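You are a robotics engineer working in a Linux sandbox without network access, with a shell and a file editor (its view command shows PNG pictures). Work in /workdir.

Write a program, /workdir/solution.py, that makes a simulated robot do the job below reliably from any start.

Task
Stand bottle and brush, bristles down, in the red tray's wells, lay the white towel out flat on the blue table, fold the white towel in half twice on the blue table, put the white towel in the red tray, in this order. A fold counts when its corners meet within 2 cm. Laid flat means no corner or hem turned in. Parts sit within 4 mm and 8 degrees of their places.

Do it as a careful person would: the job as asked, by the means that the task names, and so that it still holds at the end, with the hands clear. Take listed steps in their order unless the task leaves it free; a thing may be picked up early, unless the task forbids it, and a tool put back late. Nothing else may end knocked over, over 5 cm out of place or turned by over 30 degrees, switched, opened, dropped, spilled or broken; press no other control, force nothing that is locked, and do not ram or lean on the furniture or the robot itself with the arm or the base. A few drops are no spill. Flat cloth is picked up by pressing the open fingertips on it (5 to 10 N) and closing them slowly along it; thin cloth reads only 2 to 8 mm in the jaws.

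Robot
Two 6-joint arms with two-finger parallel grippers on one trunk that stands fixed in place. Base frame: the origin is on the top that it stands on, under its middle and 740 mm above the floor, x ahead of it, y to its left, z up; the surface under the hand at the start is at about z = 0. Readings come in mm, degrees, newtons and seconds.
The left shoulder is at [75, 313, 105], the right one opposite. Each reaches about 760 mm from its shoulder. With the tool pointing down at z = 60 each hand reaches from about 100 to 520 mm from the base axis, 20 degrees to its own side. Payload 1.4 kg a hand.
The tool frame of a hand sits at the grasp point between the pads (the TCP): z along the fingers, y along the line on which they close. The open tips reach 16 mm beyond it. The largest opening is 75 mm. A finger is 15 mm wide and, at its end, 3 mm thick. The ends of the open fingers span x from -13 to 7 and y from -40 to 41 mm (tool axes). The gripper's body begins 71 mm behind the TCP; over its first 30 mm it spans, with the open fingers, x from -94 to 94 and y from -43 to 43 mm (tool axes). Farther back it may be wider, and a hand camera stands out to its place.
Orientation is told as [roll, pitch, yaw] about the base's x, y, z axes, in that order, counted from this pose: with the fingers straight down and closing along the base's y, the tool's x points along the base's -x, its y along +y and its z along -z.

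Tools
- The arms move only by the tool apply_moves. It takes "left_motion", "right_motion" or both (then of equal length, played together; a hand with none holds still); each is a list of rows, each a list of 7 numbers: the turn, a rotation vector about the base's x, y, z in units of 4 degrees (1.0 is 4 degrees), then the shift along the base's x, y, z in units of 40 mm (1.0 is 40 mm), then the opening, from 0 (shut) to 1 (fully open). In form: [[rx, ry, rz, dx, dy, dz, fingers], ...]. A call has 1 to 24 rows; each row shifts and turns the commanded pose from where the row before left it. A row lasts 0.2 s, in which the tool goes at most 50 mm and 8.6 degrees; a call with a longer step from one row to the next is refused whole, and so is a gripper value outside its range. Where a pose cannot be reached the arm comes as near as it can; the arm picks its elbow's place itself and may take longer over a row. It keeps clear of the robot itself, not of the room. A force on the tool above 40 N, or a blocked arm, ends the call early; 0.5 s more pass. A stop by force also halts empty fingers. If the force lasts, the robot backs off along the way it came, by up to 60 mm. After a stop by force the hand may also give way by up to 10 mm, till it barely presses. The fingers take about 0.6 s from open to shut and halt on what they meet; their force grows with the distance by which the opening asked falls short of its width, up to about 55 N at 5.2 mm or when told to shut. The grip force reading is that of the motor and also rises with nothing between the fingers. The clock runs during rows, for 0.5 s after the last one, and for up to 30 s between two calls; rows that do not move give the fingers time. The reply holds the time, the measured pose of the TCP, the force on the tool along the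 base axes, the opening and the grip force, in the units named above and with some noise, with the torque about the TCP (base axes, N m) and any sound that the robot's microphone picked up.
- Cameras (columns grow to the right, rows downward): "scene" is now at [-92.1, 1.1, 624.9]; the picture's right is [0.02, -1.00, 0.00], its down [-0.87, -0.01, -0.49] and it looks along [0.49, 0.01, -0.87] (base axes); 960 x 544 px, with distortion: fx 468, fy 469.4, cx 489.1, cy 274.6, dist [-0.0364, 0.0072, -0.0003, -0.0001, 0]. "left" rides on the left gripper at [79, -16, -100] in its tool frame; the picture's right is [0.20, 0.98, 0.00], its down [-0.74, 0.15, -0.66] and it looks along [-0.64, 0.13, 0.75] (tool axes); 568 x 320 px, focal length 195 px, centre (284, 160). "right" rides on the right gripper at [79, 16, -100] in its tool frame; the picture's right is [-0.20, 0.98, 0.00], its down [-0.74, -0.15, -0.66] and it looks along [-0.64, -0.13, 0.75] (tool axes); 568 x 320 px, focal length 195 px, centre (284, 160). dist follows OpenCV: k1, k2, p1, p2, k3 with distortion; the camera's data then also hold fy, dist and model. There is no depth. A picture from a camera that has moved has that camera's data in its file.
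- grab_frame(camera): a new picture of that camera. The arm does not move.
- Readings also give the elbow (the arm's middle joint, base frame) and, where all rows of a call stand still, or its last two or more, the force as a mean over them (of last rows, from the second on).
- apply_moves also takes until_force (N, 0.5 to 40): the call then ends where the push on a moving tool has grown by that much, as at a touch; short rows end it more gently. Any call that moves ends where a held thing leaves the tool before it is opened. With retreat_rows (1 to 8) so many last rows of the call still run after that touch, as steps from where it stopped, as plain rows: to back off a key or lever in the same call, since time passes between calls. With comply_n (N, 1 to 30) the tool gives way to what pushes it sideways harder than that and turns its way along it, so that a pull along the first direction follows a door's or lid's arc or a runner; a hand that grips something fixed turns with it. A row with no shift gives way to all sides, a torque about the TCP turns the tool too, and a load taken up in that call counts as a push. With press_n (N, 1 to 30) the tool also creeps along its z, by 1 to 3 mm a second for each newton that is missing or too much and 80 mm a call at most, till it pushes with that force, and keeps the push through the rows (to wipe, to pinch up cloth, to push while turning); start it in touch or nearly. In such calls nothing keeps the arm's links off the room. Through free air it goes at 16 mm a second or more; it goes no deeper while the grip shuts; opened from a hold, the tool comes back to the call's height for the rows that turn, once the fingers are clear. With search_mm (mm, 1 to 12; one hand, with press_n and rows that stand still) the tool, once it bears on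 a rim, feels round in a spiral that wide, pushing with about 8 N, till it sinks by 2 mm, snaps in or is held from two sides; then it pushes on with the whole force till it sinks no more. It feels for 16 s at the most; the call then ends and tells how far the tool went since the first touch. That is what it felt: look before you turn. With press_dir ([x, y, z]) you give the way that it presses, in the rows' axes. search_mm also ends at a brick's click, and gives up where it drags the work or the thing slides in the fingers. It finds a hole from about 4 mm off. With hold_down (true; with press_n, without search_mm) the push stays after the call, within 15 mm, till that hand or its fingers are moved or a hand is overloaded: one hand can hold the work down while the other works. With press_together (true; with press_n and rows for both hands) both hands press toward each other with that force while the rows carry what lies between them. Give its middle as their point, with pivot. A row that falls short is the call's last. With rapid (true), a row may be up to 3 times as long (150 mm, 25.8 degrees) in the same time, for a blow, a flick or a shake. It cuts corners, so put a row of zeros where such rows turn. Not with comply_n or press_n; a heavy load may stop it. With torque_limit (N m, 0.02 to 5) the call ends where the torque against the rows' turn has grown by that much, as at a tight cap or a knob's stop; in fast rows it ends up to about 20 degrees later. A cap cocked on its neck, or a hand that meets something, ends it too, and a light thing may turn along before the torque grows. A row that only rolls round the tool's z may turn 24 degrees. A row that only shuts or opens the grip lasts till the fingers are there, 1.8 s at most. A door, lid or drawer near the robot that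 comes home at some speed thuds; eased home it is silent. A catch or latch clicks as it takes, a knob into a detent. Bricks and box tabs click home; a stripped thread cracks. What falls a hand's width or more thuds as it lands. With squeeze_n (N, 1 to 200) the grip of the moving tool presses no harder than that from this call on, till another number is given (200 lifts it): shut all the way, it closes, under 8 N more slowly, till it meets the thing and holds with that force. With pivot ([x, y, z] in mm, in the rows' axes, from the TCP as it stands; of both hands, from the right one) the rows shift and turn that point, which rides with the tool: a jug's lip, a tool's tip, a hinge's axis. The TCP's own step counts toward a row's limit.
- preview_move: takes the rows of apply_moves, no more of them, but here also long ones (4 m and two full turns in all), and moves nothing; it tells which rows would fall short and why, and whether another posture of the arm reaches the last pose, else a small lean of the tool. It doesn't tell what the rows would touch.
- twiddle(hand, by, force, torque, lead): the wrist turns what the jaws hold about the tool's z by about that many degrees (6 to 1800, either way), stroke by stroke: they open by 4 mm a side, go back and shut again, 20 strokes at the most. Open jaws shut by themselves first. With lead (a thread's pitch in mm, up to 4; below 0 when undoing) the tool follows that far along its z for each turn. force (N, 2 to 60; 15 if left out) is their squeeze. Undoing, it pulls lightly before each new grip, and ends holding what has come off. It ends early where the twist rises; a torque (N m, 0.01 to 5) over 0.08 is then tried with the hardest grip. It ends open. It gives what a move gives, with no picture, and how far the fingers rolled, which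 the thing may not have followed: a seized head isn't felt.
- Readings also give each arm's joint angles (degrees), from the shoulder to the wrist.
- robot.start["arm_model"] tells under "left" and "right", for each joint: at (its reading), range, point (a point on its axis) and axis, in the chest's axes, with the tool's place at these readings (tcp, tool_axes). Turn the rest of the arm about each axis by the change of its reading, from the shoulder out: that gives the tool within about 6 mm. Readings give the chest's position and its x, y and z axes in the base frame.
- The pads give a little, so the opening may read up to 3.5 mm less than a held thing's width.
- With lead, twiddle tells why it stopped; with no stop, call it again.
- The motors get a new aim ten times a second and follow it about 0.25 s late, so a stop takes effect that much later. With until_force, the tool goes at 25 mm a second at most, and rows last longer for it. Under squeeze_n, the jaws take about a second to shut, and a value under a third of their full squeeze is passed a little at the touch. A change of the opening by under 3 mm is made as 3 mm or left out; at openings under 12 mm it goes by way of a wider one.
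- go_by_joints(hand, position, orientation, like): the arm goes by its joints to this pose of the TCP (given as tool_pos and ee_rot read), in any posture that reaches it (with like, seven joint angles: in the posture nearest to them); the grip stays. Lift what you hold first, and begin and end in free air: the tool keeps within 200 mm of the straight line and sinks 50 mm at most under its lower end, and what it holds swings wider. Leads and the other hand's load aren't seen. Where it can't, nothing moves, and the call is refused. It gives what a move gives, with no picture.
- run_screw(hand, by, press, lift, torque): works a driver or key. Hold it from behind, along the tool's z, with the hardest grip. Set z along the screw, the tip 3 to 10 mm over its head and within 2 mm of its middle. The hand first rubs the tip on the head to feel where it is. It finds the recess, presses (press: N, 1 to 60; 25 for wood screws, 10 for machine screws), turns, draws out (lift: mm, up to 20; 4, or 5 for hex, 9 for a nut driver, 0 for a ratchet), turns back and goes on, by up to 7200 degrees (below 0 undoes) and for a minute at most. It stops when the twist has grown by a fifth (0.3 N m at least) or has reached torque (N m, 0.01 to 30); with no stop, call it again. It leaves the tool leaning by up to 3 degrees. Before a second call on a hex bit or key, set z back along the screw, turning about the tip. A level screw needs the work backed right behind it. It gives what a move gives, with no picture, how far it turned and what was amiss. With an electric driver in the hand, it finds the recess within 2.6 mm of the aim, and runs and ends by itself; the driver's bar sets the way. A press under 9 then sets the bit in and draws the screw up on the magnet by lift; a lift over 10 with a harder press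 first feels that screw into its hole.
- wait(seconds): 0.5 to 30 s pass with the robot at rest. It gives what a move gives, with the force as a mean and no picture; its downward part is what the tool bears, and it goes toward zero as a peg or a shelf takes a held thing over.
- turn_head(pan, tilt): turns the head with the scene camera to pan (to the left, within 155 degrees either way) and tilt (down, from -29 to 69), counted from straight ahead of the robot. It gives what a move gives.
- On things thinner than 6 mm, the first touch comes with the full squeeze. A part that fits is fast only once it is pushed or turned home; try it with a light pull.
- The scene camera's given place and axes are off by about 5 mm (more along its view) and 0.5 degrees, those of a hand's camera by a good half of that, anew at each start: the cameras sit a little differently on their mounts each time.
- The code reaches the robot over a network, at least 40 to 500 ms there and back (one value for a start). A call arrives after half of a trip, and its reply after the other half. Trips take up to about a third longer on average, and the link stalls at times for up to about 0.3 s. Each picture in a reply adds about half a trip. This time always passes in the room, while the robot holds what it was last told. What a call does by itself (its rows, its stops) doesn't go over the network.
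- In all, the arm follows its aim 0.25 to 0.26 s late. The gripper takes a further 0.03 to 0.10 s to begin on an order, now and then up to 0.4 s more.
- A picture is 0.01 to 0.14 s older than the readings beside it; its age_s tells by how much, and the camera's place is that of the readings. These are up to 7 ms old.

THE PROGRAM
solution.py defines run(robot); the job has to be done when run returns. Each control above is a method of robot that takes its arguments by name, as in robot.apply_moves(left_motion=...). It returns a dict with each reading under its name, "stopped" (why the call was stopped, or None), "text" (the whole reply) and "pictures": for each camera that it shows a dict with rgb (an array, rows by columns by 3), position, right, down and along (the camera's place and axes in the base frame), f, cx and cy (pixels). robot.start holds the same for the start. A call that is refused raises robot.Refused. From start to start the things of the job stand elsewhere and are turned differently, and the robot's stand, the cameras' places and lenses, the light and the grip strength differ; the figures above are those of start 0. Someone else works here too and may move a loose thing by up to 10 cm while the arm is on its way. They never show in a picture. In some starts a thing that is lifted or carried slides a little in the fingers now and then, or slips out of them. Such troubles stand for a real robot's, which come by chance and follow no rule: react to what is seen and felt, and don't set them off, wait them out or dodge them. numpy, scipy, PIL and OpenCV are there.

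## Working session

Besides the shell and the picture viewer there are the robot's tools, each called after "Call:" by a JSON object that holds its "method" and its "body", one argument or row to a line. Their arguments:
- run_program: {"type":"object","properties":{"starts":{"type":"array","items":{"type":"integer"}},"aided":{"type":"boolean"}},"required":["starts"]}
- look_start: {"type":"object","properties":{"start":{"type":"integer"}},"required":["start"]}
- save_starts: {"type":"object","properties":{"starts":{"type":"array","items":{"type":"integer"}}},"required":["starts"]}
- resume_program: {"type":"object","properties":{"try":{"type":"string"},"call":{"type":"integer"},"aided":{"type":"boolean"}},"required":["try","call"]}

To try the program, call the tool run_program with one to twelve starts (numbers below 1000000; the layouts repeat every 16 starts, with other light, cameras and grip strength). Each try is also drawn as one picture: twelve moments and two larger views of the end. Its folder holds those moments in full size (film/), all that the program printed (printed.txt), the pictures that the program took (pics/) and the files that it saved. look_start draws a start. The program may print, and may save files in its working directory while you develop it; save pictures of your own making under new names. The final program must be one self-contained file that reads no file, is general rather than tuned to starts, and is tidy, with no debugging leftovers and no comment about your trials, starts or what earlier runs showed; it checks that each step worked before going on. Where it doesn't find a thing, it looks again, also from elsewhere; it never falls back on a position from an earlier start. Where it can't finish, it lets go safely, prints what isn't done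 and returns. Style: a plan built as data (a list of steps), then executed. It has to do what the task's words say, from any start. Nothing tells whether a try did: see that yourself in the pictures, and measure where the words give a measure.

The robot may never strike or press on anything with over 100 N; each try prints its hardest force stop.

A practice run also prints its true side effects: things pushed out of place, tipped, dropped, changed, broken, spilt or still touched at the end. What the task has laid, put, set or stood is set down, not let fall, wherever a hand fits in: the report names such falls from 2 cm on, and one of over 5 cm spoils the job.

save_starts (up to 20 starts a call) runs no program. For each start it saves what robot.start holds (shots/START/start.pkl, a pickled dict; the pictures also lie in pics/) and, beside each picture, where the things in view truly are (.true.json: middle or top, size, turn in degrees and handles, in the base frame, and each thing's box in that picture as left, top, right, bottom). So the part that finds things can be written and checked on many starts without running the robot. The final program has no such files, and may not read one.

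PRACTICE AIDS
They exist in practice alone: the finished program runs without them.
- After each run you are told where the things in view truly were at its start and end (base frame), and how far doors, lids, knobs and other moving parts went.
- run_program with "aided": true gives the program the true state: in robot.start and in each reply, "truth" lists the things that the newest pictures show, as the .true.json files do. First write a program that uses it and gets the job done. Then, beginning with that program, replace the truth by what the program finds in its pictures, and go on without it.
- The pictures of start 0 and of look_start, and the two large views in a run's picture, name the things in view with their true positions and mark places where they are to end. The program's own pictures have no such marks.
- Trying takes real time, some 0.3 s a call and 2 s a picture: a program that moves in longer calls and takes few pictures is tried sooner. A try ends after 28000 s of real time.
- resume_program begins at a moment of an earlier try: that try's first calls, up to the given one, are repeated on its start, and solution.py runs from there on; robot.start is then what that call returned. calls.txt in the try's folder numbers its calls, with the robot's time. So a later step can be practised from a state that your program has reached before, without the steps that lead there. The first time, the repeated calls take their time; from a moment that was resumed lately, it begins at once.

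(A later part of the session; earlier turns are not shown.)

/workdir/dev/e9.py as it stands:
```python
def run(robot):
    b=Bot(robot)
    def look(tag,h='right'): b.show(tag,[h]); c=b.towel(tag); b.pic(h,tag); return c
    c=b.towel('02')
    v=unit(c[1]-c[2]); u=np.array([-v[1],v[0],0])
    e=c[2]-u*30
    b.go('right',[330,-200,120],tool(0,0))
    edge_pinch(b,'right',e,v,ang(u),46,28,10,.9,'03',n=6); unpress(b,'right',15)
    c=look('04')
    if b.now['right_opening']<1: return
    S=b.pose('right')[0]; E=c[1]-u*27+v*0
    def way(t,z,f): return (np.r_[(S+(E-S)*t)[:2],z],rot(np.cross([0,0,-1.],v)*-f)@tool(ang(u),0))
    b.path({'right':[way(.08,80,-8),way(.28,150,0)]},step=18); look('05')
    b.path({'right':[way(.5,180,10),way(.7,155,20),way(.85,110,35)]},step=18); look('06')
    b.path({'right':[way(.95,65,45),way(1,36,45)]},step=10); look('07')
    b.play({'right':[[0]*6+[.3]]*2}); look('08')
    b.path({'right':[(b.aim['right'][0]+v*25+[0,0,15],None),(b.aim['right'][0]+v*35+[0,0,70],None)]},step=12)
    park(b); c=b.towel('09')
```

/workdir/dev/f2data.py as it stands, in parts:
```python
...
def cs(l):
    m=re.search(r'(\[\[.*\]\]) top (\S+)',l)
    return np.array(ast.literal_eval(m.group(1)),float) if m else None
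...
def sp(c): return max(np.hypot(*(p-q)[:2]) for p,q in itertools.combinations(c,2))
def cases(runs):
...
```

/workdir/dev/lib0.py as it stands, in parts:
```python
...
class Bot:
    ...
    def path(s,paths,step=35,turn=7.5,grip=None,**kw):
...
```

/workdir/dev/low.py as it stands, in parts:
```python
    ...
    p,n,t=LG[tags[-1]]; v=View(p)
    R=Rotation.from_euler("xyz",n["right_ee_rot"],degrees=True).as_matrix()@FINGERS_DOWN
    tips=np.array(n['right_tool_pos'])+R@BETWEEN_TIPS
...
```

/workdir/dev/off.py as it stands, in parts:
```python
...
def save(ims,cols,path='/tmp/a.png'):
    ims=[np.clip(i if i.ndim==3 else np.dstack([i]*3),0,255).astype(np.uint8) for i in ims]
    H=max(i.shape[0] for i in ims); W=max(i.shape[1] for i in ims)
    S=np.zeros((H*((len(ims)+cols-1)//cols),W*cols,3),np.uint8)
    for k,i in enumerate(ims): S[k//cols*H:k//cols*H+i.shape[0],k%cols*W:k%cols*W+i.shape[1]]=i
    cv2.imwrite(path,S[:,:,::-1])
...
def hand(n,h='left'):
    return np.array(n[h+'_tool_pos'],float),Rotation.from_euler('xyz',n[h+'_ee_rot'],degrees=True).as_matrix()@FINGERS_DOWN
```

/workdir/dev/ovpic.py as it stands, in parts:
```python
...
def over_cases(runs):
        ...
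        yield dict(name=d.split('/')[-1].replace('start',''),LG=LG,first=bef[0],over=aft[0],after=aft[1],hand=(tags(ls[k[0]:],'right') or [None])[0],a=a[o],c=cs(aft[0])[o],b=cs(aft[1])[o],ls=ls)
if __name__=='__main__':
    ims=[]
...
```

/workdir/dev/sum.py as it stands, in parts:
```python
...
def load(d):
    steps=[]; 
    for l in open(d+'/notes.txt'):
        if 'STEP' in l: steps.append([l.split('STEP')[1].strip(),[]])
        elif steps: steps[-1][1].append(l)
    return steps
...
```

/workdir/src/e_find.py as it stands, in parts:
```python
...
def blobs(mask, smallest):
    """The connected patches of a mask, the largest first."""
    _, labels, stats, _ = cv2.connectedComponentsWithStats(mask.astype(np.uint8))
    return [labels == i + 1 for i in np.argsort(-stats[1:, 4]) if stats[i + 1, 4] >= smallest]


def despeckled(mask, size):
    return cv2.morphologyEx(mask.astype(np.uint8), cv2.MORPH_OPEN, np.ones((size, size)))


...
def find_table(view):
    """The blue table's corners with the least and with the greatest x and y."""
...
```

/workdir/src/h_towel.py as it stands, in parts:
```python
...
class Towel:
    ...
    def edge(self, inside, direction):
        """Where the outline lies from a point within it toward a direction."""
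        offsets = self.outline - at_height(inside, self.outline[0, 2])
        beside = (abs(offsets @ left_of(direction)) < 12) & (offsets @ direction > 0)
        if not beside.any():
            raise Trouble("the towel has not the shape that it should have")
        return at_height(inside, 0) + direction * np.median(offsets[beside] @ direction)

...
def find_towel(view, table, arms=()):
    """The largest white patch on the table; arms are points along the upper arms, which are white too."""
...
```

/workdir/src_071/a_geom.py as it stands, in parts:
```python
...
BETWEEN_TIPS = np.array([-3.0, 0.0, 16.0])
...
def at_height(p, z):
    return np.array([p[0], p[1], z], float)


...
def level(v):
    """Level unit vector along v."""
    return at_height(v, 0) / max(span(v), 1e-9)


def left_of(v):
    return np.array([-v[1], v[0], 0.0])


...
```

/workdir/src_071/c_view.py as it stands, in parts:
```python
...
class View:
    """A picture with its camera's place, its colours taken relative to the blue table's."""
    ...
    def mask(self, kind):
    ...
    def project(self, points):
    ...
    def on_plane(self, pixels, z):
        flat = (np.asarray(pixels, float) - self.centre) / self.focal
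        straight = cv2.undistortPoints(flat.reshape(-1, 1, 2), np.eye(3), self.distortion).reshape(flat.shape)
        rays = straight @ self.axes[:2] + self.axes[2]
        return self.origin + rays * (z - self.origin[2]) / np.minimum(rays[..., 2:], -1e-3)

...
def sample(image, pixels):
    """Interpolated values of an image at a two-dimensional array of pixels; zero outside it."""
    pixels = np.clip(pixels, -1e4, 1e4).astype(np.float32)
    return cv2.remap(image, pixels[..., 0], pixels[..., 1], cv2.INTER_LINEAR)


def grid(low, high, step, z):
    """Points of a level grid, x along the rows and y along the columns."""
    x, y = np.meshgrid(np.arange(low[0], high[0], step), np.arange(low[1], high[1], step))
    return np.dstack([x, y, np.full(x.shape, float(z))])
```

```bash
cd /workdir; cat > dev/f2mid.py <<'E'
import sys; sys.path.insert(0,'/workdir/dev')
from f2data import *
def vecs(l): return [np.array(v.split(),float) for v in re.findall(r'\[([-\d. ]+)\]',l)]
M=[]
for run,d,a,b,E,ls,o in cases(sys.argv[1:]):
    tr=[l for l in open(d+'/trace.txt') if '[[' in l]; t=[float(l.split()[0]) for l in ls if ' over R' in l][0]
    ov=[cs(l) for l in tr if float(l.split()[0])<=t+.05][-1][o]
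    mid=lambda c:((c[2]+c[3]-c[0]-c[1])/2)[:2]
    hs=[l for l in ls if 'hand sees' in l]; held=[vecs(l)[0] for l in ls if ' held' in l][-1]; dry=[l for l in ls if ' dry' in l][0].split()[2]
    pin=[l for l in ls if 'pinched' in l][-1]; op=re.search(r' o(\S+)',pin).group(1)
    M.append(mid(b))
    print(run,d.split('start')[1],'mid',mid(b),'over',mid(ov),'z',ov[2:,2],'bottom moved',((b[0]+b[1]-a[0]-a[1])/2)[:2],'o',op,'held',held[:2],'dry',dry,'tw',[l.split()[-2] for l in hs],'skew',round((a[2]+a[3]-a[0]-a[1])[0]/2),'S',round(sp(b)))
print(np.mean(M,0),np.std(M,0))
E
python3 dev/f2mid.py 071 073
```

```text
071 140 mid [-4.  -1.5] over [-6. -1.] z [17. 24.] bottom moved [2.  1.5] o 4.9 held [ -5.7 -26.1] dry 13.5 tw ['-2', '2', '2'] skew 17 S 8
071 141 mid [-9. -6.] over [-14.5  -2.5] z [15. 39.] bottom moved [2. 6.] o 4.3 held [ -2.8 -21.9] dry 13.5 tw ['-4', '2', '2'] skew 3 S 14
071 142 mid [1.  7.5] over [-1.  8.] z [17. 24.] bottom moved [0. 0.] o 3.8 held [ -2.8 -23.4] dry 16.5 tw ['0', '2', '2'] skew 14 S 13
071 143 mid [-1.5  6.5] over [-3.  6.] z [15. 22.] bottom moved [3.5 5.5] o 3.8 held [ -0.4 -22.2] dry 4.0 tw ['-2', '-2', '-2'] skew 12 S 11
071 144 mid [ 0. -2.] over [-2.5 -1. ] z [19. 31.] bottom moved [2.  4.5] o 5.9 held [ -3.5 -22.7] dry 12.5 tw ['-2', '4', '0'] skew 18 S 7
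071 145 mid [-8.  -5.5] over [-15.    2.5] z [30. 48.] bottom moved [2.5 0. ] o 4.1 held [ -2.4 -21.4] dry 10.5 tw ['2', '4', '4'] skew 6 S 19
071 146 mid [-7. -4.] over [-9.  -3.5] z [21. 24.] bottom moved [4.5 5.5] o 4.3 held [ -0.3 -23.9] dry 13.5 tw ['0', '0', '2'] skew 12 S 12
071 147 mid [ -4.5 -10.5] over [-11.   -3.5] z [30. 47.] bottom moved [3.  4.5] o 4.3 held [ -2.3 -24.2] dry 11.5 tw ['-4', '-2', '-2'] skew 16 S 18
071 148 mid [-9. -2.] over [-10.5  -2. ] z [19. 23.] bottom moved [2.5 1. ] o 7.3 held [ -1.3 -22.7] dry 14.0 tw ['-2', '2', '2'] skew 16 S 14
071 149 mid [-10.    2.5] over [-11.5   3.5] z [18. 27.] bottom moved [ 4.  -0.5] o 8.0 held [ -1.1 -22.5] dry 17.5 tw ['-2', '2', '4'] skew 10 S 14
071 150 mid [-2. -3.] over [-9.  -0.5] z [19. 37.] bottom moved [1.  4.5] o 4.2 held [ -0.5 -22.3] dry 11.0 tw ['-4', '0', '-2'] skew 12 S 8
071 151 mid [-4. -2.] over [-6.5 -1. ] z [25. 28.] bottom moved [-1.  2.] o 5.6 held [ -3.5 -21.4] dry 17.0 tw ['-6', '0', '2'] skew 20 S 19
073 153 mid [-4.5  2.5] over [-6.  3.] z [17. 25.] bottom moved [4.  1.5] o 7.7 held [ -1.8 -24.3] dry 10.0 tw ['0', '0', '0'] skew 6 S 11
073 154 mid [ 13.5 -10. ] over [ 2.  -9.5] z [40. 43.] bottom moved [-2.  1.] o 4.1 held [ -4.1 -23.5] dry 8.5 tw ['-2', '0', '2'] skew 13 S 20
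073 155 mid [-11. -10.] over [-16.5  -5.5] z [24. 36.] bottom moved [3. 5.] o 4.2 held [ -6.7 -23.7] dry 16.5 tw ['-6', '0', '0'] skew 18 S 22
073 156 mid [-3. -2.] over [-8. -1.] z [15. 33.] bottom moved [1.  4.5] o 4.5 held [ -2.7 -21.6] dry 17.0 tw ['-2', '2', '2'] skew 20 S 8
073 157 mid [-11.5  -2. ] over [-14.5  -1.5] z [16. 22.] bottom moved [2. 4.] o 4.6 held [ -3.7 -24.6] dry 12.5 tw ['-4', '2', '2'] skew 10 S 19
073 158 mid [-9.  -8.5] over [-38.  25.] z [47. 53.] bottom moved [2.5 6.5] o 4.0 held [ -2.5 -23.8] dry 16.0 tw ['-2', '4', '4'] skew 10 S 26
073 159 mid [ 2.5 13. ] over [ 2. 13.] z [17. 24.] bottom moved [ 0.5 -1.5] o 4.6 held [  0.1 -26.1] dry 4.5 tw ['-6', '-2', '0'] skew -3 S 19
073 160 mid [-2.5 -4. ] over [-8.  -2.5] z [24. 34.] bottom moved [0.  4.5] o 4.3 held [ -4.  -21.4] dry 11.0 tw ['-4', '2', '2'] skew 10 S 10
073 161 mid [-8.5 -5.5] over [-11.   -3.5] z [25. 32.] bottom moved [2.5 6. ] o 5.9 held [ -1.7 -23.6] dry 7.0 tw ['2', '2', '4'] skew 8 S 21
073 162 mid [-10.5   0.5] over [-12.    0.5] z [15. 23.] bottom moved [5.  3.5] o 7.8 held [ -2.3 -23.7] dry 14.0 tw ['0', '2', '0'] skew 14 S 14
073 163 mid [-4.5 -5.5] over [-5.5 -1. ] z [38. 36.] bottom moved [-0.5  0.5] o 4.0 held [ -1.4 -23.4] dry 14.5 tw ['0', '-2', '-2'] skew 16 S 16
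[-4.7 -2.2] [5.5 5.7]
```

```bash
cd /workdir; cat > dev/ovhand.py <<'E'
exec(open('/workdir/dev/ovpic.py').read().split("if __name__")[0])
ims=[]
for C in over_cases(sys.argv[1:]):
    p=C['LG'][C['hand']][0]; b=C['b']; c=C['c']; mid=lambda c:((c[2]+c[3]-c[0]-c[1])/2)[:2]
    im=cv2.resize(p['rgb'][20:250,150:400],None,fx=1.8,fy=1.8,interpolation=cv2.INTER_CUBIC)
    cv2.putText(im,f"{C['name']} mid{mid(b)} z{c[2:,2]}",(3,14),0,.5,(255,255,0),1); ims.append(im)
save(ims[:12],4)
E
python3 dev/ovhand.py 049
```

```text
(no output)
```

View /tmp/a.png

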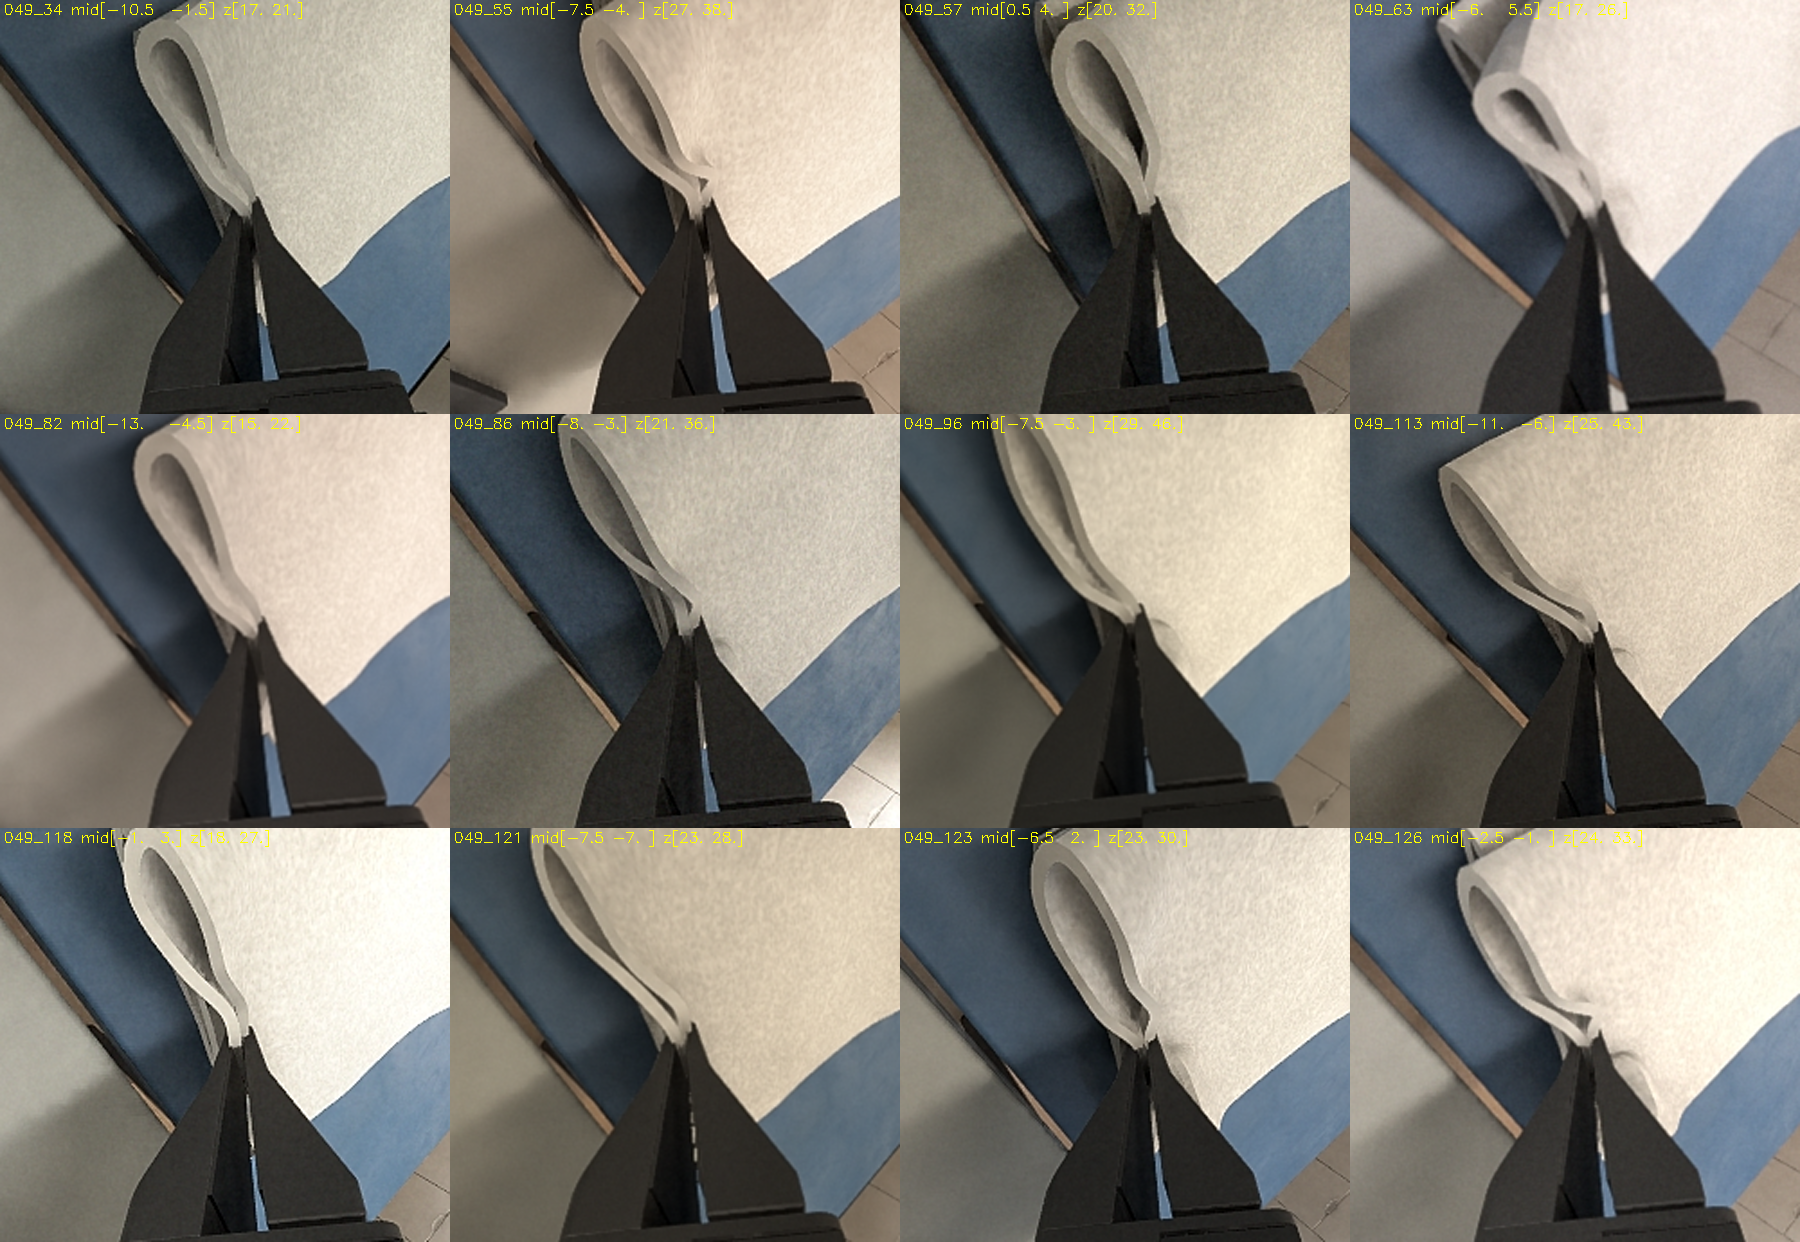

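```bash
cd /workdir; cat > dev/mc.py <<'E'
import numpy as np,itertools
from scipy.optimize import minimize
rng=np.random.default_rng(0); N=20000; Z=rng.standard_t(6,(N,8,2))/1.22
def fail(b,Lx=7,Ly=4.7,mx=5.5,my=5.5,st=1,gain=-12,soft=True):
    R=Z[:,0]*[3.2,2.5]+[b[0],b[1]]; L=Z[:,1]*[Lx,Ly]+[b[2],gain-b[1]]; M=Z[:,2]*[mx,my]+b[3:5]
    c=np.stack([-R/2,R/2,M+L/2,M-L/2],1)
    s=np.stack([0*R,Z[:,3]*[1.8,2]+[-1,-2],Z[:,4]*[2.5,2.5]+Z[:,5]*[2.3,1.5]+[2,2],Z[:,4]*[2.5,2.5]+Z[:,6]*[2.5,2.5]+[5.5,1.5]],1)*st
    S=[np.max([np.hypot(*(q[:,i]-q[:,j]).T) for i,j in itertools.combinations(range(4),2)],0) for q in (c,c+s)]
    m=np.maximum(*S)
    return np.mean(1/(1+np.exp(-(m-20)/.5))) if soft else (m>20).mean()
print('now',fail(np.array([-1.3,-3.5,-1.5,-4.7,-2.2]),soft=False))
for kw in [{},dict(Lx=5),dict(mx=3.5),dict(my=3.5),dict(mx=3.5,my=3.5),dict(Ly=3),dict(st=.5),dict(gain=-6),dict(Lx=5,my=3.5),dict(Lx=5,mx=3.5,my=3.5),dict(Lx=5,mx=3.5,my=3.5,Ly=3.5)]:
    r=minimize(lambda b:fail(b,**kw),np.array([0,-5,2,-2,-1.]),method='Powell',options=dict(xtol=.1,ftol=1e-3))
    print(kw,r.x.round(1),round(fail(r.x,soft=False,**kw),3))
E
python3 dev/mc.py
```

```text
now 0.2567
{} [ 1.3 -6.3  2.4 -3.1 -2.4] 0.207
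{'Lx': 5} [ 1.4 -5.8  2.5 -3.1 -2.4] 0.174
{'mx': 3.5} [ 1.7 -6.6  2.2 -3.3 -2.4] 0.161
{'my': 3.5} [ 1.2 -6.9  2.3 -3.  -2.8] 0.147
{'mx': 3.5, 'my': 3.5} [ 1.5 -7.2  2.2 -3.4 -2.8] 0.103
{'Ly': 3} [ 1.2 -6.1  2.4 -3.  -2.4] 0.186
{'st': 0.5} [ 0.9 -7.1  0.9 -1.4 -1.1] 0.127
{'gain': -6} [ 0.7 -2.4  2.2 -3.  -2.4] 0.145
{'Lx': 5, 'my': 3.5} [ 1.2 -6.5  2.4 -3.1 -2.8] 0.116
{'Lx': 5, 'mx': 3.5, 'my': 3.5} [ 1.7 -6.7  2.5 -3.4 -2.8] 0.076
{'Lx': 5, 'mx': 3.5, 'my': 3.5, 'Ly': 3.5} [ 1.5 -6.4  2.5 -3.5 -3. ] 0.064
```

```bash
cd /workdir; cat > dev/ovreg.py <<'E'
exec(open('/workdir/dev/ovpic.py').read().split("if __name__")[0])
def border(view,start,way,z=5,drop=.25,half=5,far=75):
    steps=np.arange(0,far,.5)
    pts=at_height(start,z)+steps[:,None,None]*way+np.arange(-half,half+1)[:,None]*left_of(way)
    light=sample(view.light,view.project(pts)).mean(1)
    dark=light<np.median(light[:16])-drop
    return steps[np.argmax(dark)] if dark.any() else np.nan
out=[]
for C in over_cases(sys.argv[1:]):
    v0,v1,v2=(View(C['LG'][C[k]][0]) for k in ('first','over','after'))
    T=find_towel(v0,find_table(v0))
    across=level(T.far['right']+T.near['right']-T.far['left']-T.near['left']); ahead=left_of(across); P=T.far['right']
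    F={}
    for nm,v in (('0',v0),('1',v1),('2',v2)):
        for s in (20,40,60,90,120): F[f'x{s}_{nm}']=border(v,P-30*ahead-s*across,ahead)-30
        x=F[f'x20_{nm}']
        if not np.isfinite(x): x=0
        for s in (12,22): F[f'y{s}_{nm}']=border(v,P+(x-s)*ahead-25*across,across,half=3)-25
    b=C['b']; F['mid']=((b[2]+b[3]-b[0]-b[1])/2)[:2]; F['top']=((b[2]+b[3]-C['a'][0]-C['a'][1])/2)[:2]; F['z']=C['c'][2:,2]; F['name']=C['name']; F['L']=(b[2]-b[3])[:2]; F['R']=(b[1]-b[0])[:2]
    out.append(F)
pickle.dump(out,open('/tmp/ovreg.pkl','wb'))
E
python3 dev/ovreg.py 049 048 047 044 043 036 031; cat > dev/ovreg2.py <<'E'
import pickle,numpy as np
np.set_printoptions(suppress=True,precision=1,linewidth=200)
O=pickle.load(open('/tmp/ovreg.pkl','rb')); O=[F for F in O if abs(F['mid']).max()<25]
X={}
for k in ['x20','x40','x60','x90','x120','y12','y22']:
    X[k]=np.array([F[k+'_1']-F[k+'_0'] for F in O]); X[k+'a']=np.array([F[k+'_2']-F[k+'_0'] for F in O])
M=np.array([F['mid'] for F in O]); X['z']=np.array([F['z'].mean() for F in O]); print(len(O),M.mean(0),M.std(0))
for j,sets in ((0,[['x20'],['x40'],['x60'],['x90'],['x120'],['x20','x60'],['x40','x90'],['x40','x120'],['x20','x60','x120'],['x40','y12'],['x40','z'],['x40a'],['x20a']]),(1,[['y12'],['y22'],['y12','x20','x60'],['y12','x20','x90'],['y12','y22'],['y12','z'],['y12a']])):
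    for xs in sets:
        A=np.c_[np.array([X[x] for x in xs]).T,np.ones(len(O))]; ok=np.isfinite(A).all(1)&(abs(A).max(1)<60); e=M[:,j]
        w=np.linalg.lstsq(A[ok],e[ok],rcond=None)[0]; r=e[ok]-A[ok]@w; print('xy'[j],ok.sum(),dict(zip(xs+['1'],np.round(w,2).tolist())),'res',r.std().round(1),'mad',(1.48*np.median(abs(r))).round(1))
import sys
if len(sys.argv)>1:
    for i in np.argsort(X['y12']): F=O[i]; print(F['name'],'mid',F['mid'],'z',F['z'],'x',np.array([X[k][i] for k in ['x20','x40','x60','x90','x120']]),'y',X['y12'][i],X['y22'][i],'after',X['x40a'][i],X['y12a'][i],'L',F['L'])
E
python3 dev/ovreg2.py
```

```text
72 [-5.  -1.9] [5.6 8.4]
x 72 {'x20': 0.49, '1': -8.47} res 5.0 mad 5.0
x 70 {'x40': 0.72, '1': -10.78} res 4.6 mad 4.2
x 72 {'x60': 0.51, '1': -10.58} res 5.1 mad 4.8
x 72 {'x90': 0.46, '1': -10.97} res 5.0 mad 4.3
x 72 {'x120': 0.35, '1': -9.87} res 5.1 mad 5.1
x 72 {'x20': 0.31, 'x60': 0.28, '1': -10.23} res 4.9 mad 4.8
x 70 {'x40': 0.46, 'x90': 0.49, '1': -14.88} res 4.2 mad 3.2
x 70 {'x40': 0.57, 'x120': 0.35, '1': -14.24} res 4.2 mad 3.6
x 72 {'x20': 0.42, 'x60': -0.06, 'x120': 0.28, '1': -11.2} res 4.8 mad 4.0
x 69 {'x40': 0.73, 'y12': -0.06, '1': -10.4} res 4.6 mad 4.4
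x 70 {'x40': 0.76, 'z': -0.1, '1': -8.05} res 4.6 mad 4.6
x 72 {'x40a': 0.61, '1': -9.95} res 4.9 mad 4.5
x 72 {'x20a': 0.61, '1': -8.94} res 4.8 mad 4.6
y 71 {'y12': -0.15, '1': -0.46} res 8.3 mad 7.7
y 72 {'y22': -0.28, '1': 0.94} res 8.0 mad 6.4
y 71 {'y12': -0.13, 'x20': -0.37, 'x60': 0.17, '1': 0.03} res 8.1 mad 7.2
y 71 {'y12': -0.13, 'x20': -0.33, 'x90': 0.15, '1': -0.31} res 8.1 mad 6.5
y 71 {'y12': 0.25, 'y22': -0.56, '1': 1.34} res 7.9 mad 5.5
y 71 {'y12': 0.01, 'z': -0.48, '1': 12.72} res 7.7 mad 7.5
y 61 {'y12a': -0.52, '1': 0.59} res 6.6 mad 6.8
```

```bash
cd /workdir; python3 dev/ovreg2.py 1 | tail -72 | cut -c1-150
```

```text
049_126 mid [-2.5 -1. ] z [24. 33.] x [11.  10.  13.5 18.  17.5] y -6.5 3.0 after 8.5 -3.0 L [ -1. -10.]
049_63 mid [-6.   5.5] z [17. 26.] x [4.  4.5 8.  9.  9.5] y -5.5 -4.5 after 4.5 -6.0 L [ 8. -3.]
048_111 mid [-1.5 15.5] z [17. 23.] x [ 7.5  9.  12.  12.   9.5] y -5.0 -4.0 after 9.0 -5.5 L [4. 2.]
031_24 mid [-2. 15.] z [36. 27.] x [ 9.  11.5 13.  11.5  9.5] y -4.5 -5.5 after 14.0 -5.0 L [-10. -19.]
047_107 mid [ -8.  -24.5] z [30. 51.] x [14.5 15.  18.  19.  20. ] y -3.5 -8.5 after 15.5 nan L [  8. -10.]
031_31 mid [-10.   15.5] z [16. 24.] x [7.  5.5 4.  4.  3.5] y -2.5 -3.0 after 5.0 -3.0 L [ 3. -1.]
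048_118 mid [0. 5.] z [20. 38.] x [ 4.  5.  7. 13. 15.] y -2.0 -1.5 after 4.5 -4.5 L [ 7. -8.]
031_20 mid [ 9.5 13. ] z [15. 20.] x [17.  15.5 16.  13.5 10.5] y -1.5 0.5 after 14.0 -4.0 L [ -7. -10.]
036_59 mid [ -8.5 -13.5] z [44. 44.] x [ 3.   4.   8.  13.5 20. ] y -1.0 -2.0 after 4.5 -0.5 L [ -2. -20.]
048_114 mid [-7.5  6. ] z [18. 23.] x [ 1.   1.5  7.5 12.  11. ] y -1.0 2.5 after 1.0 0.0 L [ -1. -10.]
048_112 mid [-4.5  6. ] z [18. 25.] x [ 3.   6.5 11.5 18.  20. ] y -1.0 -0.5 after 7.0 -3.0 L [-2. -9.]
049_34 mid [-10.5  -1.5] z [17. 21.] x [ 1.   4.   9.5 10.   8.5] y -0.5 10.5 after 4.5 -0.5 L [ -7. -12.]
049_118 mid [-1.  3.] z [18. 27.] x [ 4.   4.  10.  12.5 12.5] y -0.5 1.0 after 4.5 -2.0 L [ 8. -6.]
044_82 mid [-1.5  0. ] z [14. 22.] x [-1.   1.5  6.  11.5 15. ] y 0.0 2.5 after 1.5 -1.0 L [  4. -10.]
043_71 mid [-12.5   2. ] z [33. 31.] x [0.5 4.5 9.5 7.  7.5] y 0.0 9.0 after 5.5 -2.5 L [-15. -14.]
049_82 mid [-13.   -4.5] z [15. 22.] x [0.5 0.5 5.5 4.  3.5] y 0.0 10.0 after 0.5 0.0 L [ -4. -11.]
043_79 mid [-15.5  -1.5] z [14. 33.] x [ 3.5  2.   2.   1.  -0.5] y 0.5 0.0 after 2.0 -1.0 L [ 0. -3.]
047_99 mid [-17.5  -9. ] z [27. 40.] x [3.5 1.  4.  8.  7.5] y 1.0 13.0 after 0.0 0.5 L [ -3. -13.]
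048_123 mid [-6.   4.5] z [25. 35.] x [ 6.  10.5  8.5 10.  13.5] y 1.5 1.0 after 7.0 7.0 L [11. -3.]
047_110 mid [ -5. -11.] z [16. 32.] x [ 6.5  6.5 10.  17.  23.5] y 2.0 18.0 after 7.0 6.0 L [ -2. -13.]
043_78 mid [-6.5 -1. ] z [16. 21.] x [ 1.5  6.  13.  16.  17. ] y 2.5 8.5 after 7.0 12.0 L [  0. -16.]
048_117 mid [-2.5 -1. ] z [19. 42.] x [ 7.   8.  12.5 17.  17. ] y 2.5 5.0 after 8.0 -0.5 L [  0. -10.]
044_84 mid [1.5 4.5] z [16. 28.] x [ 6.   8.  13.  19.5 21. ] y 2.5 3.5 after 7.5 0.5 L [ 4. -4.]
049_123 mid [-6.5  2. ] z [23. 30.] x [ 4.   3.5  6.  13.  14. ] y 2.5 2.0 after 1.0 0.5 L [  5. -14.]
048_119 mid [1.5 5.5] z [24. 36.] x [10.5 12.5 16.5 19.  20.5] y 3.0 0.5 after 12.5 -2.0 L [ 0. -7.]
049_86 mid [-8. -3.] z [21. 36.] x [ 5.   7.5 10.5 11.5 12.5] y 4.5 5.0 after 6.0 0.5 L [ 4. -5.]
044_80 mid [-11.5 -10. ] z [52. 50.] x [5. 1. 2. 5. 7.] y 4.5 5.0 after 1.0 1.0 L [  5. -22.]
049_57 mid [0.5 4. ] z [20. 32.] x [ 5.   5.   9.  14.  16.5] y 4.5 6.5 after 5.0 2.5 L [  6. -10.]
031_16 mid [-0.5  6.5] z [24. 30.] x [ 6.   5.5  9.  12.5 15. ] y 4.5 5.5 after 5.5 nan L [  1. -12.]
036_63 mid [-12.  -9.] z [22. 34.] x [2.5 1.5 3.5 3.  1.5] y 5.5 6.5 after 1.5 4.5 L [-3. -4.]
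043_75 mid [3. 1.] z [24. 46.] x [ 7.  7.  9. 10. 13.] y 5.5 5.0 after 6.5 0.5 L [ 6. -9.]
047_109 mid [-18.  -12.5] z [16. 24.] x [ 1.   3.   7.5 10.  10. ] y 6.0 3.5 after 3.5 4.5 L [12. -7.]
047_120 mid [-3.5 -3.5] z [22. 57.] x [ 5.5 11.5 12.5 16.5 20.5] y 6.5 7.0 after 7.5 -1.0 L [  1. -12.]
047_127 mid [  2.5 -13. ] z [20. 48.] x [20.5 15.  11.5 11.  10. ] y 6.5 8.0 after 13.0 5.5 L [4. 0.]
047_101 mid [-9.5 -9. ] z [22. 27.] x [ 8.5 12.  14.  14.  14.5] y 6.5 8.5 after 14.5 3.0 L [-16. -13.]
036_62 mid [ 0.5 -2. ] z [23. 29.] x [ 6.5  9.5 13.  16.  19.5] y 7.0 2.5 after 9.5 7.0 L [ 2. -9.]
047_96 mid [-11. -23.] z [24. 52.] x [20.5  nan 32.5 35.  35. ] y 7.0 19.0 after 16.5 nan L [  4. -11.]
049_96 mid [-7.5 -3. ] z [29. 46.] x [ 3.   4.5  7.5 10.  11. ] y 7.5 5.5 after 5.0 4.0 L [ 4. -9.]
049_121 mid [-7.5 -7. ] z [23. 28.] x [ 5.   9.  12.5 12.  12. ] y 8.0 8.5 after 8.5 5.0 L [-3. -8.]
048_116 mid [-0.5 -1. ] z [27. 28.] x [ 8.  10.5 14.5 14.  13.5] y 8.5 3.5 after 10.5 -0.5 L [ -3. -11.]
043_76 mid [-8.  -5.5] z [26. 34.] x [12.  11.5 15.  15.  13. ] y 8.5 10.5 after 11.5 1.0 L [ -5. -10.]
031_25 mid [ 8. 16.] z [21. 34.] x [ 5.5  6.  13.5 17.5 15.5] y 9.0 12.5 after 7.0 7.0 L [ 6. -4.]
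048_115 mid [-3.5 -0.5] z [31. 51.] x [-1.   nan  7.   6.5  6.5] y 9.0 10.5 after 8.5 1.5 L [-10.  -7.]
031_17 mid [-6.5 -9. ] z [25. 26.] x [5.5 8.  8.  8.  7. ] y 9.5 14.0 after 9.0 6.0 L [ -5. -15.]
031_22 mid [5.5 7.5] z [27. 52.] x [10.5 17.  14.  11.5 11. ] y 10.5 10.5 after 12.0 5.0 L [ 1. -3.]
043_72 mid [-3.  3.] z [37. 31.] x [ 4.   6.5 11.  16.5 17.5] y 10.5 8.5 after 6.5 9.0 L [  0. -20.]
047_104 mid [-6.5 -0.5] z [26. 31.] x [ 7.5 10.5 14.  15.5 14. ] y 10.5 12.0 after 10.5 6.5 L [ -4. -13.]
031_21 mid [-4.5  4. ] z [25. 35.] x [ 6.5  9.  11.5 12.5 12. ] y 12.0 10.0 after 8.5 6.5 L [ 1. -9.]
036_56 mid [-11.5   4.5] z [28. 37.] x [-1.   3.   8.5 12.5 12.5] y 12.0 12.0 after 3.5 6.5 L [ -3. -13.]
043_66 mid [-10.  -5.] z [32. 30.] x [10.  12.  10.   7.   6.5] y 12.5 20.0 after 12.0 9.5 L [-12.  -9.]
036_53 mid [-12.  -11.5] z [31. 40.] x [10.   6.   5.   3.   3.5] y 13.0 13.5 after 6.0 nan L [-19. -12.]
043_73 mid [ 0.5 -5.5] z [30. 42.] x [14.  12.  13.  14.5 14. ] y 14.5 15.0 after 13.0 2.0 L [ -9. -13.]
049_113 mid [-11.  -6.] z [25. 43.] x [ 3.  6. 11. 13. 14.] y 14.5 13.0 after 6.0 6.5 L [-3. -8.]
043_69 mid [ 0. -1.] z [26. 39.] x [17.5 20.5 20.5 18.5 17. ] y 15.5 15.5 after 19.5 8.0 L [-11. -10.]
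043_65 mid [ 2.  -8.5] z [36. 43.] x [20.5 18.  17.5 17.5 16.5] y 15.5 14.0 after 16.0 4.5 L [-10. -13.]
049_55 mid [-7.5 -4. ] z [27. 38.] x [ 3.  5.  9. 13. 16.] y 16.0 9.5 after 4.5 7.0 L [  3. -11.]
036_50 mid [-9.5 -6. ] z [25. 27.] x [6.  7.5 7.5 5.5 6.5] y 16.0 19.0 after 8.0 11.0 L [-7. -5.]
043_67 mid [  0. -10.] z [35. 42.] x [13.  12.  11.5 11.  12. ] y 17.0 17.5 after 11.5 11.5 L [-4. -5.]
036_51 mid [-8.5 -4. ] z [28. 35.] x [ 6.5  7.5 11.5 10.5 10. ] y 17.5 21.0 after 8.0 9.5 L [-6. -8.]
043_64 mid [-3.5 -6. ] z [25. 40.] x [11.  10.5 11.  12.5 13. ] y 17.5 17.0 after 11.0 12.5 L [ 2. -5.]
044_88 mid [ 0.  12.5] z [23. 32.] x [11.  14.  18.5 18.5 19. ] y 17.5 18.0 after 13.5 nan L [ 4. -8.]
036_57 mid [ -8.5 -11.5] z [22. 34.] x [1.5 5.  6.5 5.5 6. ] y 18.0 18.5 after 6.0 nan L [  4. -12.]
036_52 mid [-7.5 -6. ] z [28. 39.] x [10.  11.  12.  11.5  9.5] y 20.0 19.0 after 11.5 12.0 L [-2. -5.]
044_81 mid [-9.5 -6.5] z [23. 32.] x [ 5.5  8.5 13.  14.5 15. ] y 20.5 21.0 after 10.0 15.5 L [-1. -8.]
044_87 mid [-5.  6.] z [25. 48.] x [ 8.   7.5 10.  16.  21.5] y 22.0 20.0 after 8.0 nan L [ 8. -9.]
031_19 mid [-7.  -4.5] z [33. 38.] x [12.  12.  11.   7.5  6.5] y 25.0 19.5 after 12.0 14.0 L [-14.  -7.]
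044_91 mid [-6.5  3. ] z [30. 44.] x [ 4.   3.   6.  14.5 23. ] y 27.0 26.0 after 4.0 nan L [ 14. -12.]
036_55 mid [ -1. -10.] z [33. 45.] x [11.5 14.5 15.  15.5 16.5] y 28.0 26.5 after 12.5 nan L [-2. -9.]
044_90 mid [-10.  -17.5] z [34. 51.] x [ 3.   5.   7.5  9.5 11.5] y 29.0 25.5 after 6.0 15.5 L [ 4. -3.]
044_85 mid [-1.  -1.5] z [25. 45.] x [ 4.   6.5 10.  18.5 24.5] y 38.0 23.5 after 6.5 nan L [  2. -10.]
031_23 mid [-3.  8.] z [35. 40.] x [ 9.  10.5 15.  18.5 19.5] y 43.0 24.5 after 10.0 nan L [ -2. -14.]
047_103 mid [ 4.5 -8. ] z [28. 43.] x [13.5 16.5 20.5 28.  32. ] y nan 42.0 after 17.5 33.0 L [  5. -12.]
```

```bash
cd /workdir; cat > dev/ovtip.py <<'E'
exec(open('/workdir/dev/ovpic.py').read().split("if __name__")[0])
def vecs(l): return [np.array(v.split(),float) for v in re.findall(r'\[([-\d. ]+)\]',l)]
def tip_seen(view,tips,way,z=10):
    guess=view.on_plane(view.project(tips),z); pts=grid(guess-32,guess+32,.5,z)
    dark=sample(view.light,view.project(pts))<-0.55
    dark&=sample(view.red-view.blue,view.project(pts))>-9
    d=level(view.on_plane(view.project(tips+10*way),z)-guess)
    blue=sample(view.mask('table'),view.project(pts))>.5
    P=blobs(despeckled(dark&~blue,3),100)[0]
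    s=pts[P]@d; return pts[P][s>s.max()-1.5].mean(0),guess
out=[]; ims=[]
for C in over_cases(sys.argv[1:]):
    v0,v1=(View(C['LG'][C[k]][0]) for k in ('first','over'))
    T=find_towel(v0,find_table(v0)); n=C['LG'][C['over']][1]; pos,rot=hand(n,'right'); tips=pos+rot@BETWEEN_TIPS
    across=level(T.far['right']+T.near['right']-T.far['left']-T.near['left']); ahead=left_of(across)
    crease=T.edge(T.near['right']+40*ahead-35*across,-ahead); hem=T.edge(crease+80*ahead,across)
    t,g=tip_seen(v1,tips,rot[:,2],5)
    dry=[l for l in C['ls'] if ' dry ' in l]; bey=[l for l in C['ls'] if ' beyond ' in l]
    b=C['b']; mid=((b[2]+b[3]-b[0]-b[1])/2)[:2]; top=((b[2]+b[3]-C['a'][0]-C['a'][1])/2)[:2]
    out.append(dict(name=C['name'],sx=(t-hem)@ahead,sy=-(t-hem)@across,ex=(t-g)[0],ey=(t-g)[1],dry=float(dry[0].split()[2]) if dry else np.nan,bey=float(bey[0].split()[2]) if bey else np.nan,mid=mid,top=top,z=C['c'][2:,2],tilt=n['right_ee_rot'][0],tz=tips[2],y=hem[1],op=n['right_opening']))
    o=out[-1]; print(o['name'],f"s {o['sx']:.0f} {o['sy']:.1f} e {o['ex']:.0f} {o['ey']:.0f} dry {o['dry']} bey {o['bey']} tilt {o['tilt']:.0f} tz {o['tz']:.0f} y {o['y']:.0f} o {o['op']}",'mid',mid,'top',top,'z',o['z'])
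    m=v1.project(g).astype(int); k=4; im=cv2.resize(C['LG'][C['over']][0]['rgb'][m[1]-25:m[1]+25,m[0]-25:m[0]+25],None,fx=k,fy=k,interpolation=cv2.INTER_CUBIC)
    cv2.circle(im,tuple(((v1.project(t)+.5-m+25)*k).astype(int).tolist()),2,(255,0,0),-1); ims.append(im)
save(ims[:27],9); pickle.dump(out,open('/tmp/ovtip.pkl','wb'))
E
python3 dev/ovtip.py 049 048 047
```

```text
049_34 s 2 -7.1 e 10 6 dry 11.0 bey 8.5 tilt 39 tz 26 y -430 o 3.8 mid [-10.5  -1.5] top [-6.5  2. ] z [17. 21.]
049_55 s -1 0.3 e -11 11 dry 13.5 bey 8.0 tilt 31 tz 27 y -520 o 4.2 mid [-7.5 -4. ] top [-8. -1.] z [27. 38.]
049_57 s 2 -4.9 e -17 12 dry 11.0 bey 12.5 tilt 38 tz 27 y -427 o 3.8 mid [0.5 4. ] top [1.  2.5] z [20. 32.]
049_63 s 3 2.4 e -9 11 dry 6.5 bey 7.0 tilt 43 tz 26 y -332 o 4.2 mid [-6.   5.5] top [-2.  9.] z [17. 26.]
049_82 s 0 -6.7 e -5 -3 dry 12.5 bey 8.5 tilt 38 tz 26 y -441 o 3.6 mid [-13.   -4.5] top [-10.    1.5] z [15. 22.]
049_86 s 3 -8.8 e -5 -3 dry 13.0 bey 7.0 tilt 40 tz 27 y -426 o 4.3 mid [-8. -3.] top [-5.   2.5] z [21. 36.]
049_96 s 4 -0.1 e -2 -8 dry 13.0 bey 10.5 tilt 40 tz 26 y -440 o 3.8 mid [-7.5 -3. ] top [-6.  -1.5] z [29. 46.]
049_113 s 0 -4.7 e 7 -0 dry 10.5 bey 10.5 tilt 39 tz 26 y -432 o 3.9 mid [-11.  -6.] top [-8.5 -3.5] z [25. 43.]
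049_118 s 2 1.4 e -20 -9 dry 14.5 bey 8.0 tilt 40 tz 26 y -447 o 4.1 mid [-1.  3.] top [0.5 4.5] z [18. 27.]
049_121 s 2 -4.4 e 2 13 dry 10.5 bey 6.0 tilt 39 tz 26 y -422 o 4.1 mid [-7.5 -7. ] top [-5.5 -2. ] z [23. 28.]
049_123 s -0 5.7 e -17 4 dry 12.0 bey 7.0 tilt 37 tz 27 y -474 o 3.9 mid [-6.5  2. ] top [-5.5  6. ] z [23. 30.]
049_126 s 3 6.7 e -19 4 dry 14.5 bey 6.0 tilt 40 tz 27 y -375 o 4.1 mid [-2.5 -1. ] top [-2.  4.] z [24. 33.]
048_111 s 7 5.4 e -8 7 dry 15.5 bey 14.0 tilt 43 tz 27 y -332 o 3.8 mid [-1.5 15.5] top [ 3. 19.] z [17. 23.]
048_112 s 2 3.8 e 2 -5 dry 18.0 bey 16.0 tilt 40 tz 27 y -431 o 3.8 mid [-4.5  6. ] top [-2.5  6. ] z [18. 25.]
048_114 s 2 -0.5 e 6 1 dry 15.0 bey 14.5 tilt 39 tz 25 y -436 o 3.8 mid [-7.5  6. ] top [-4.   8.5] z [18. 23.]
048_115 s 1 -0.8 e 12 -6 dry 14.5 bey 14.0 tilt 40 tz 26 y -435 o 5.9 mid [-3.5 -0.5] top [-6.5  1. ] z [31. 51.]
048_116 s 5 1.3 e 8 -7 dry 15.5 bey 12.0 tilt 40 tz 25 y -439 o 4.1 mid [-0.5 -1. ] top [-1.5  3. ] z [27. 28.]
048_117 s 2 4.6 e 4 5 dry 16.0 bey 9.5 tilt 35 tz 27 y -480 o 4.1 mid [-2.5 -1. ] top [-2.  3.] z [19. 42.]
048_118 s 5 8.6 e -20 -9 dry 16.5 bey 11.5 tilt 40 tz 26 y -446 o 4.1 mid [0. 5.] top [1.5 8. ] z [20. 38.]
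048_119 s 2 9.7 e -11 6 dry 18.5 bey 13.0 tilt 31 tz 24 y -530 o 5.9 mid [1.5 5.5] top [2.  6.5] z [24. 36.]
048_123 s 1 16.2 e -18 4 dry 14.5 bey 17.0 tilt 38 tz 26 y -481 o 3.9 mid [-6.   4.5] top [-4.5  4. ] z [25. 35.]
047_96 s -0 -26.3 e -2 -7 dry nan bey 22.5 tilt 38 tz 26 y -436 o 4.2 mid [-11. -23.] top [  0.5 -48.5] z [24. 52.]
047_99 s 2 -3.7 e 6 -6 dry nan bey 10.0 tilt 39 tz 25 y -435 o 4.0 mid [-17.5  -9. ] top [-13.5   0. ] z [27. 40.]
047_101 s 1 0.2 e -7 -1 dry nan bey 11.0 tilt 35 tz 26 y -489 o 4.1 mid [-9.5 -9. ] top [-8.  -1.5] z [22. 27.]
047_103 s 4 -21.1 e -7 -10 dry nan bey 18.0 tilt 29 tz 24 y -541 o 4.0 mid [ 4.5 -8. ] top [  6. -27.] z [28. 43.]
047_104 s -1 -4.8 e -3 -5 dry nan bey 17.0 tilt 30 tz 26 y -545 o 4.0 mid [-6.5 -0.5] top [ 0.  -2.5] z [26. 31.]
047_106 s -44 -30.5 e -29 -11 dry nan bey 10.5 tilt 39 tz 26 y -423 o 4.0 mid [-25.5 -20.5] top [-20.5 -12.5] z [34. 44.]
047_107 s 2 -6.1 e -10 -6 dry nan bey 18.5 tilt 35 tz 25 y -494 o 5.9 mid [ -8.  -24.5] top [  2. -31.] z [30. 51.]
047_109 s 0 7.8 e -9 15 dry nan bey 8.5 tilt 39 tz 26 y -420 o 6.1 mid [-18.  -12.5] top [-13.5  -2. ] z [16. 24.]
047_110 s 0 -5.3 e -17 7 dry nan bey 13.5 tilt 39 tz 26 y -372 o 4.0 mid [ -5. -11.] top [-2.5 -9. ] z [16. 32.]
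047_120 s -2 10.3 e -3 9 dry nan bey 12.5 tilt 30 tz 26 y -530 o 4.3 mid [-3.5 -3.5] top [0.  5.5] z [22. 57.]
047_127 s 9 4.2 e 2 7 dry nan bey 10.5 tilt 42 tz 25 y -337 o 4.0 mid [  2.5 -13. ] top [ 3.5 -4. ] z [20. 48.]
```

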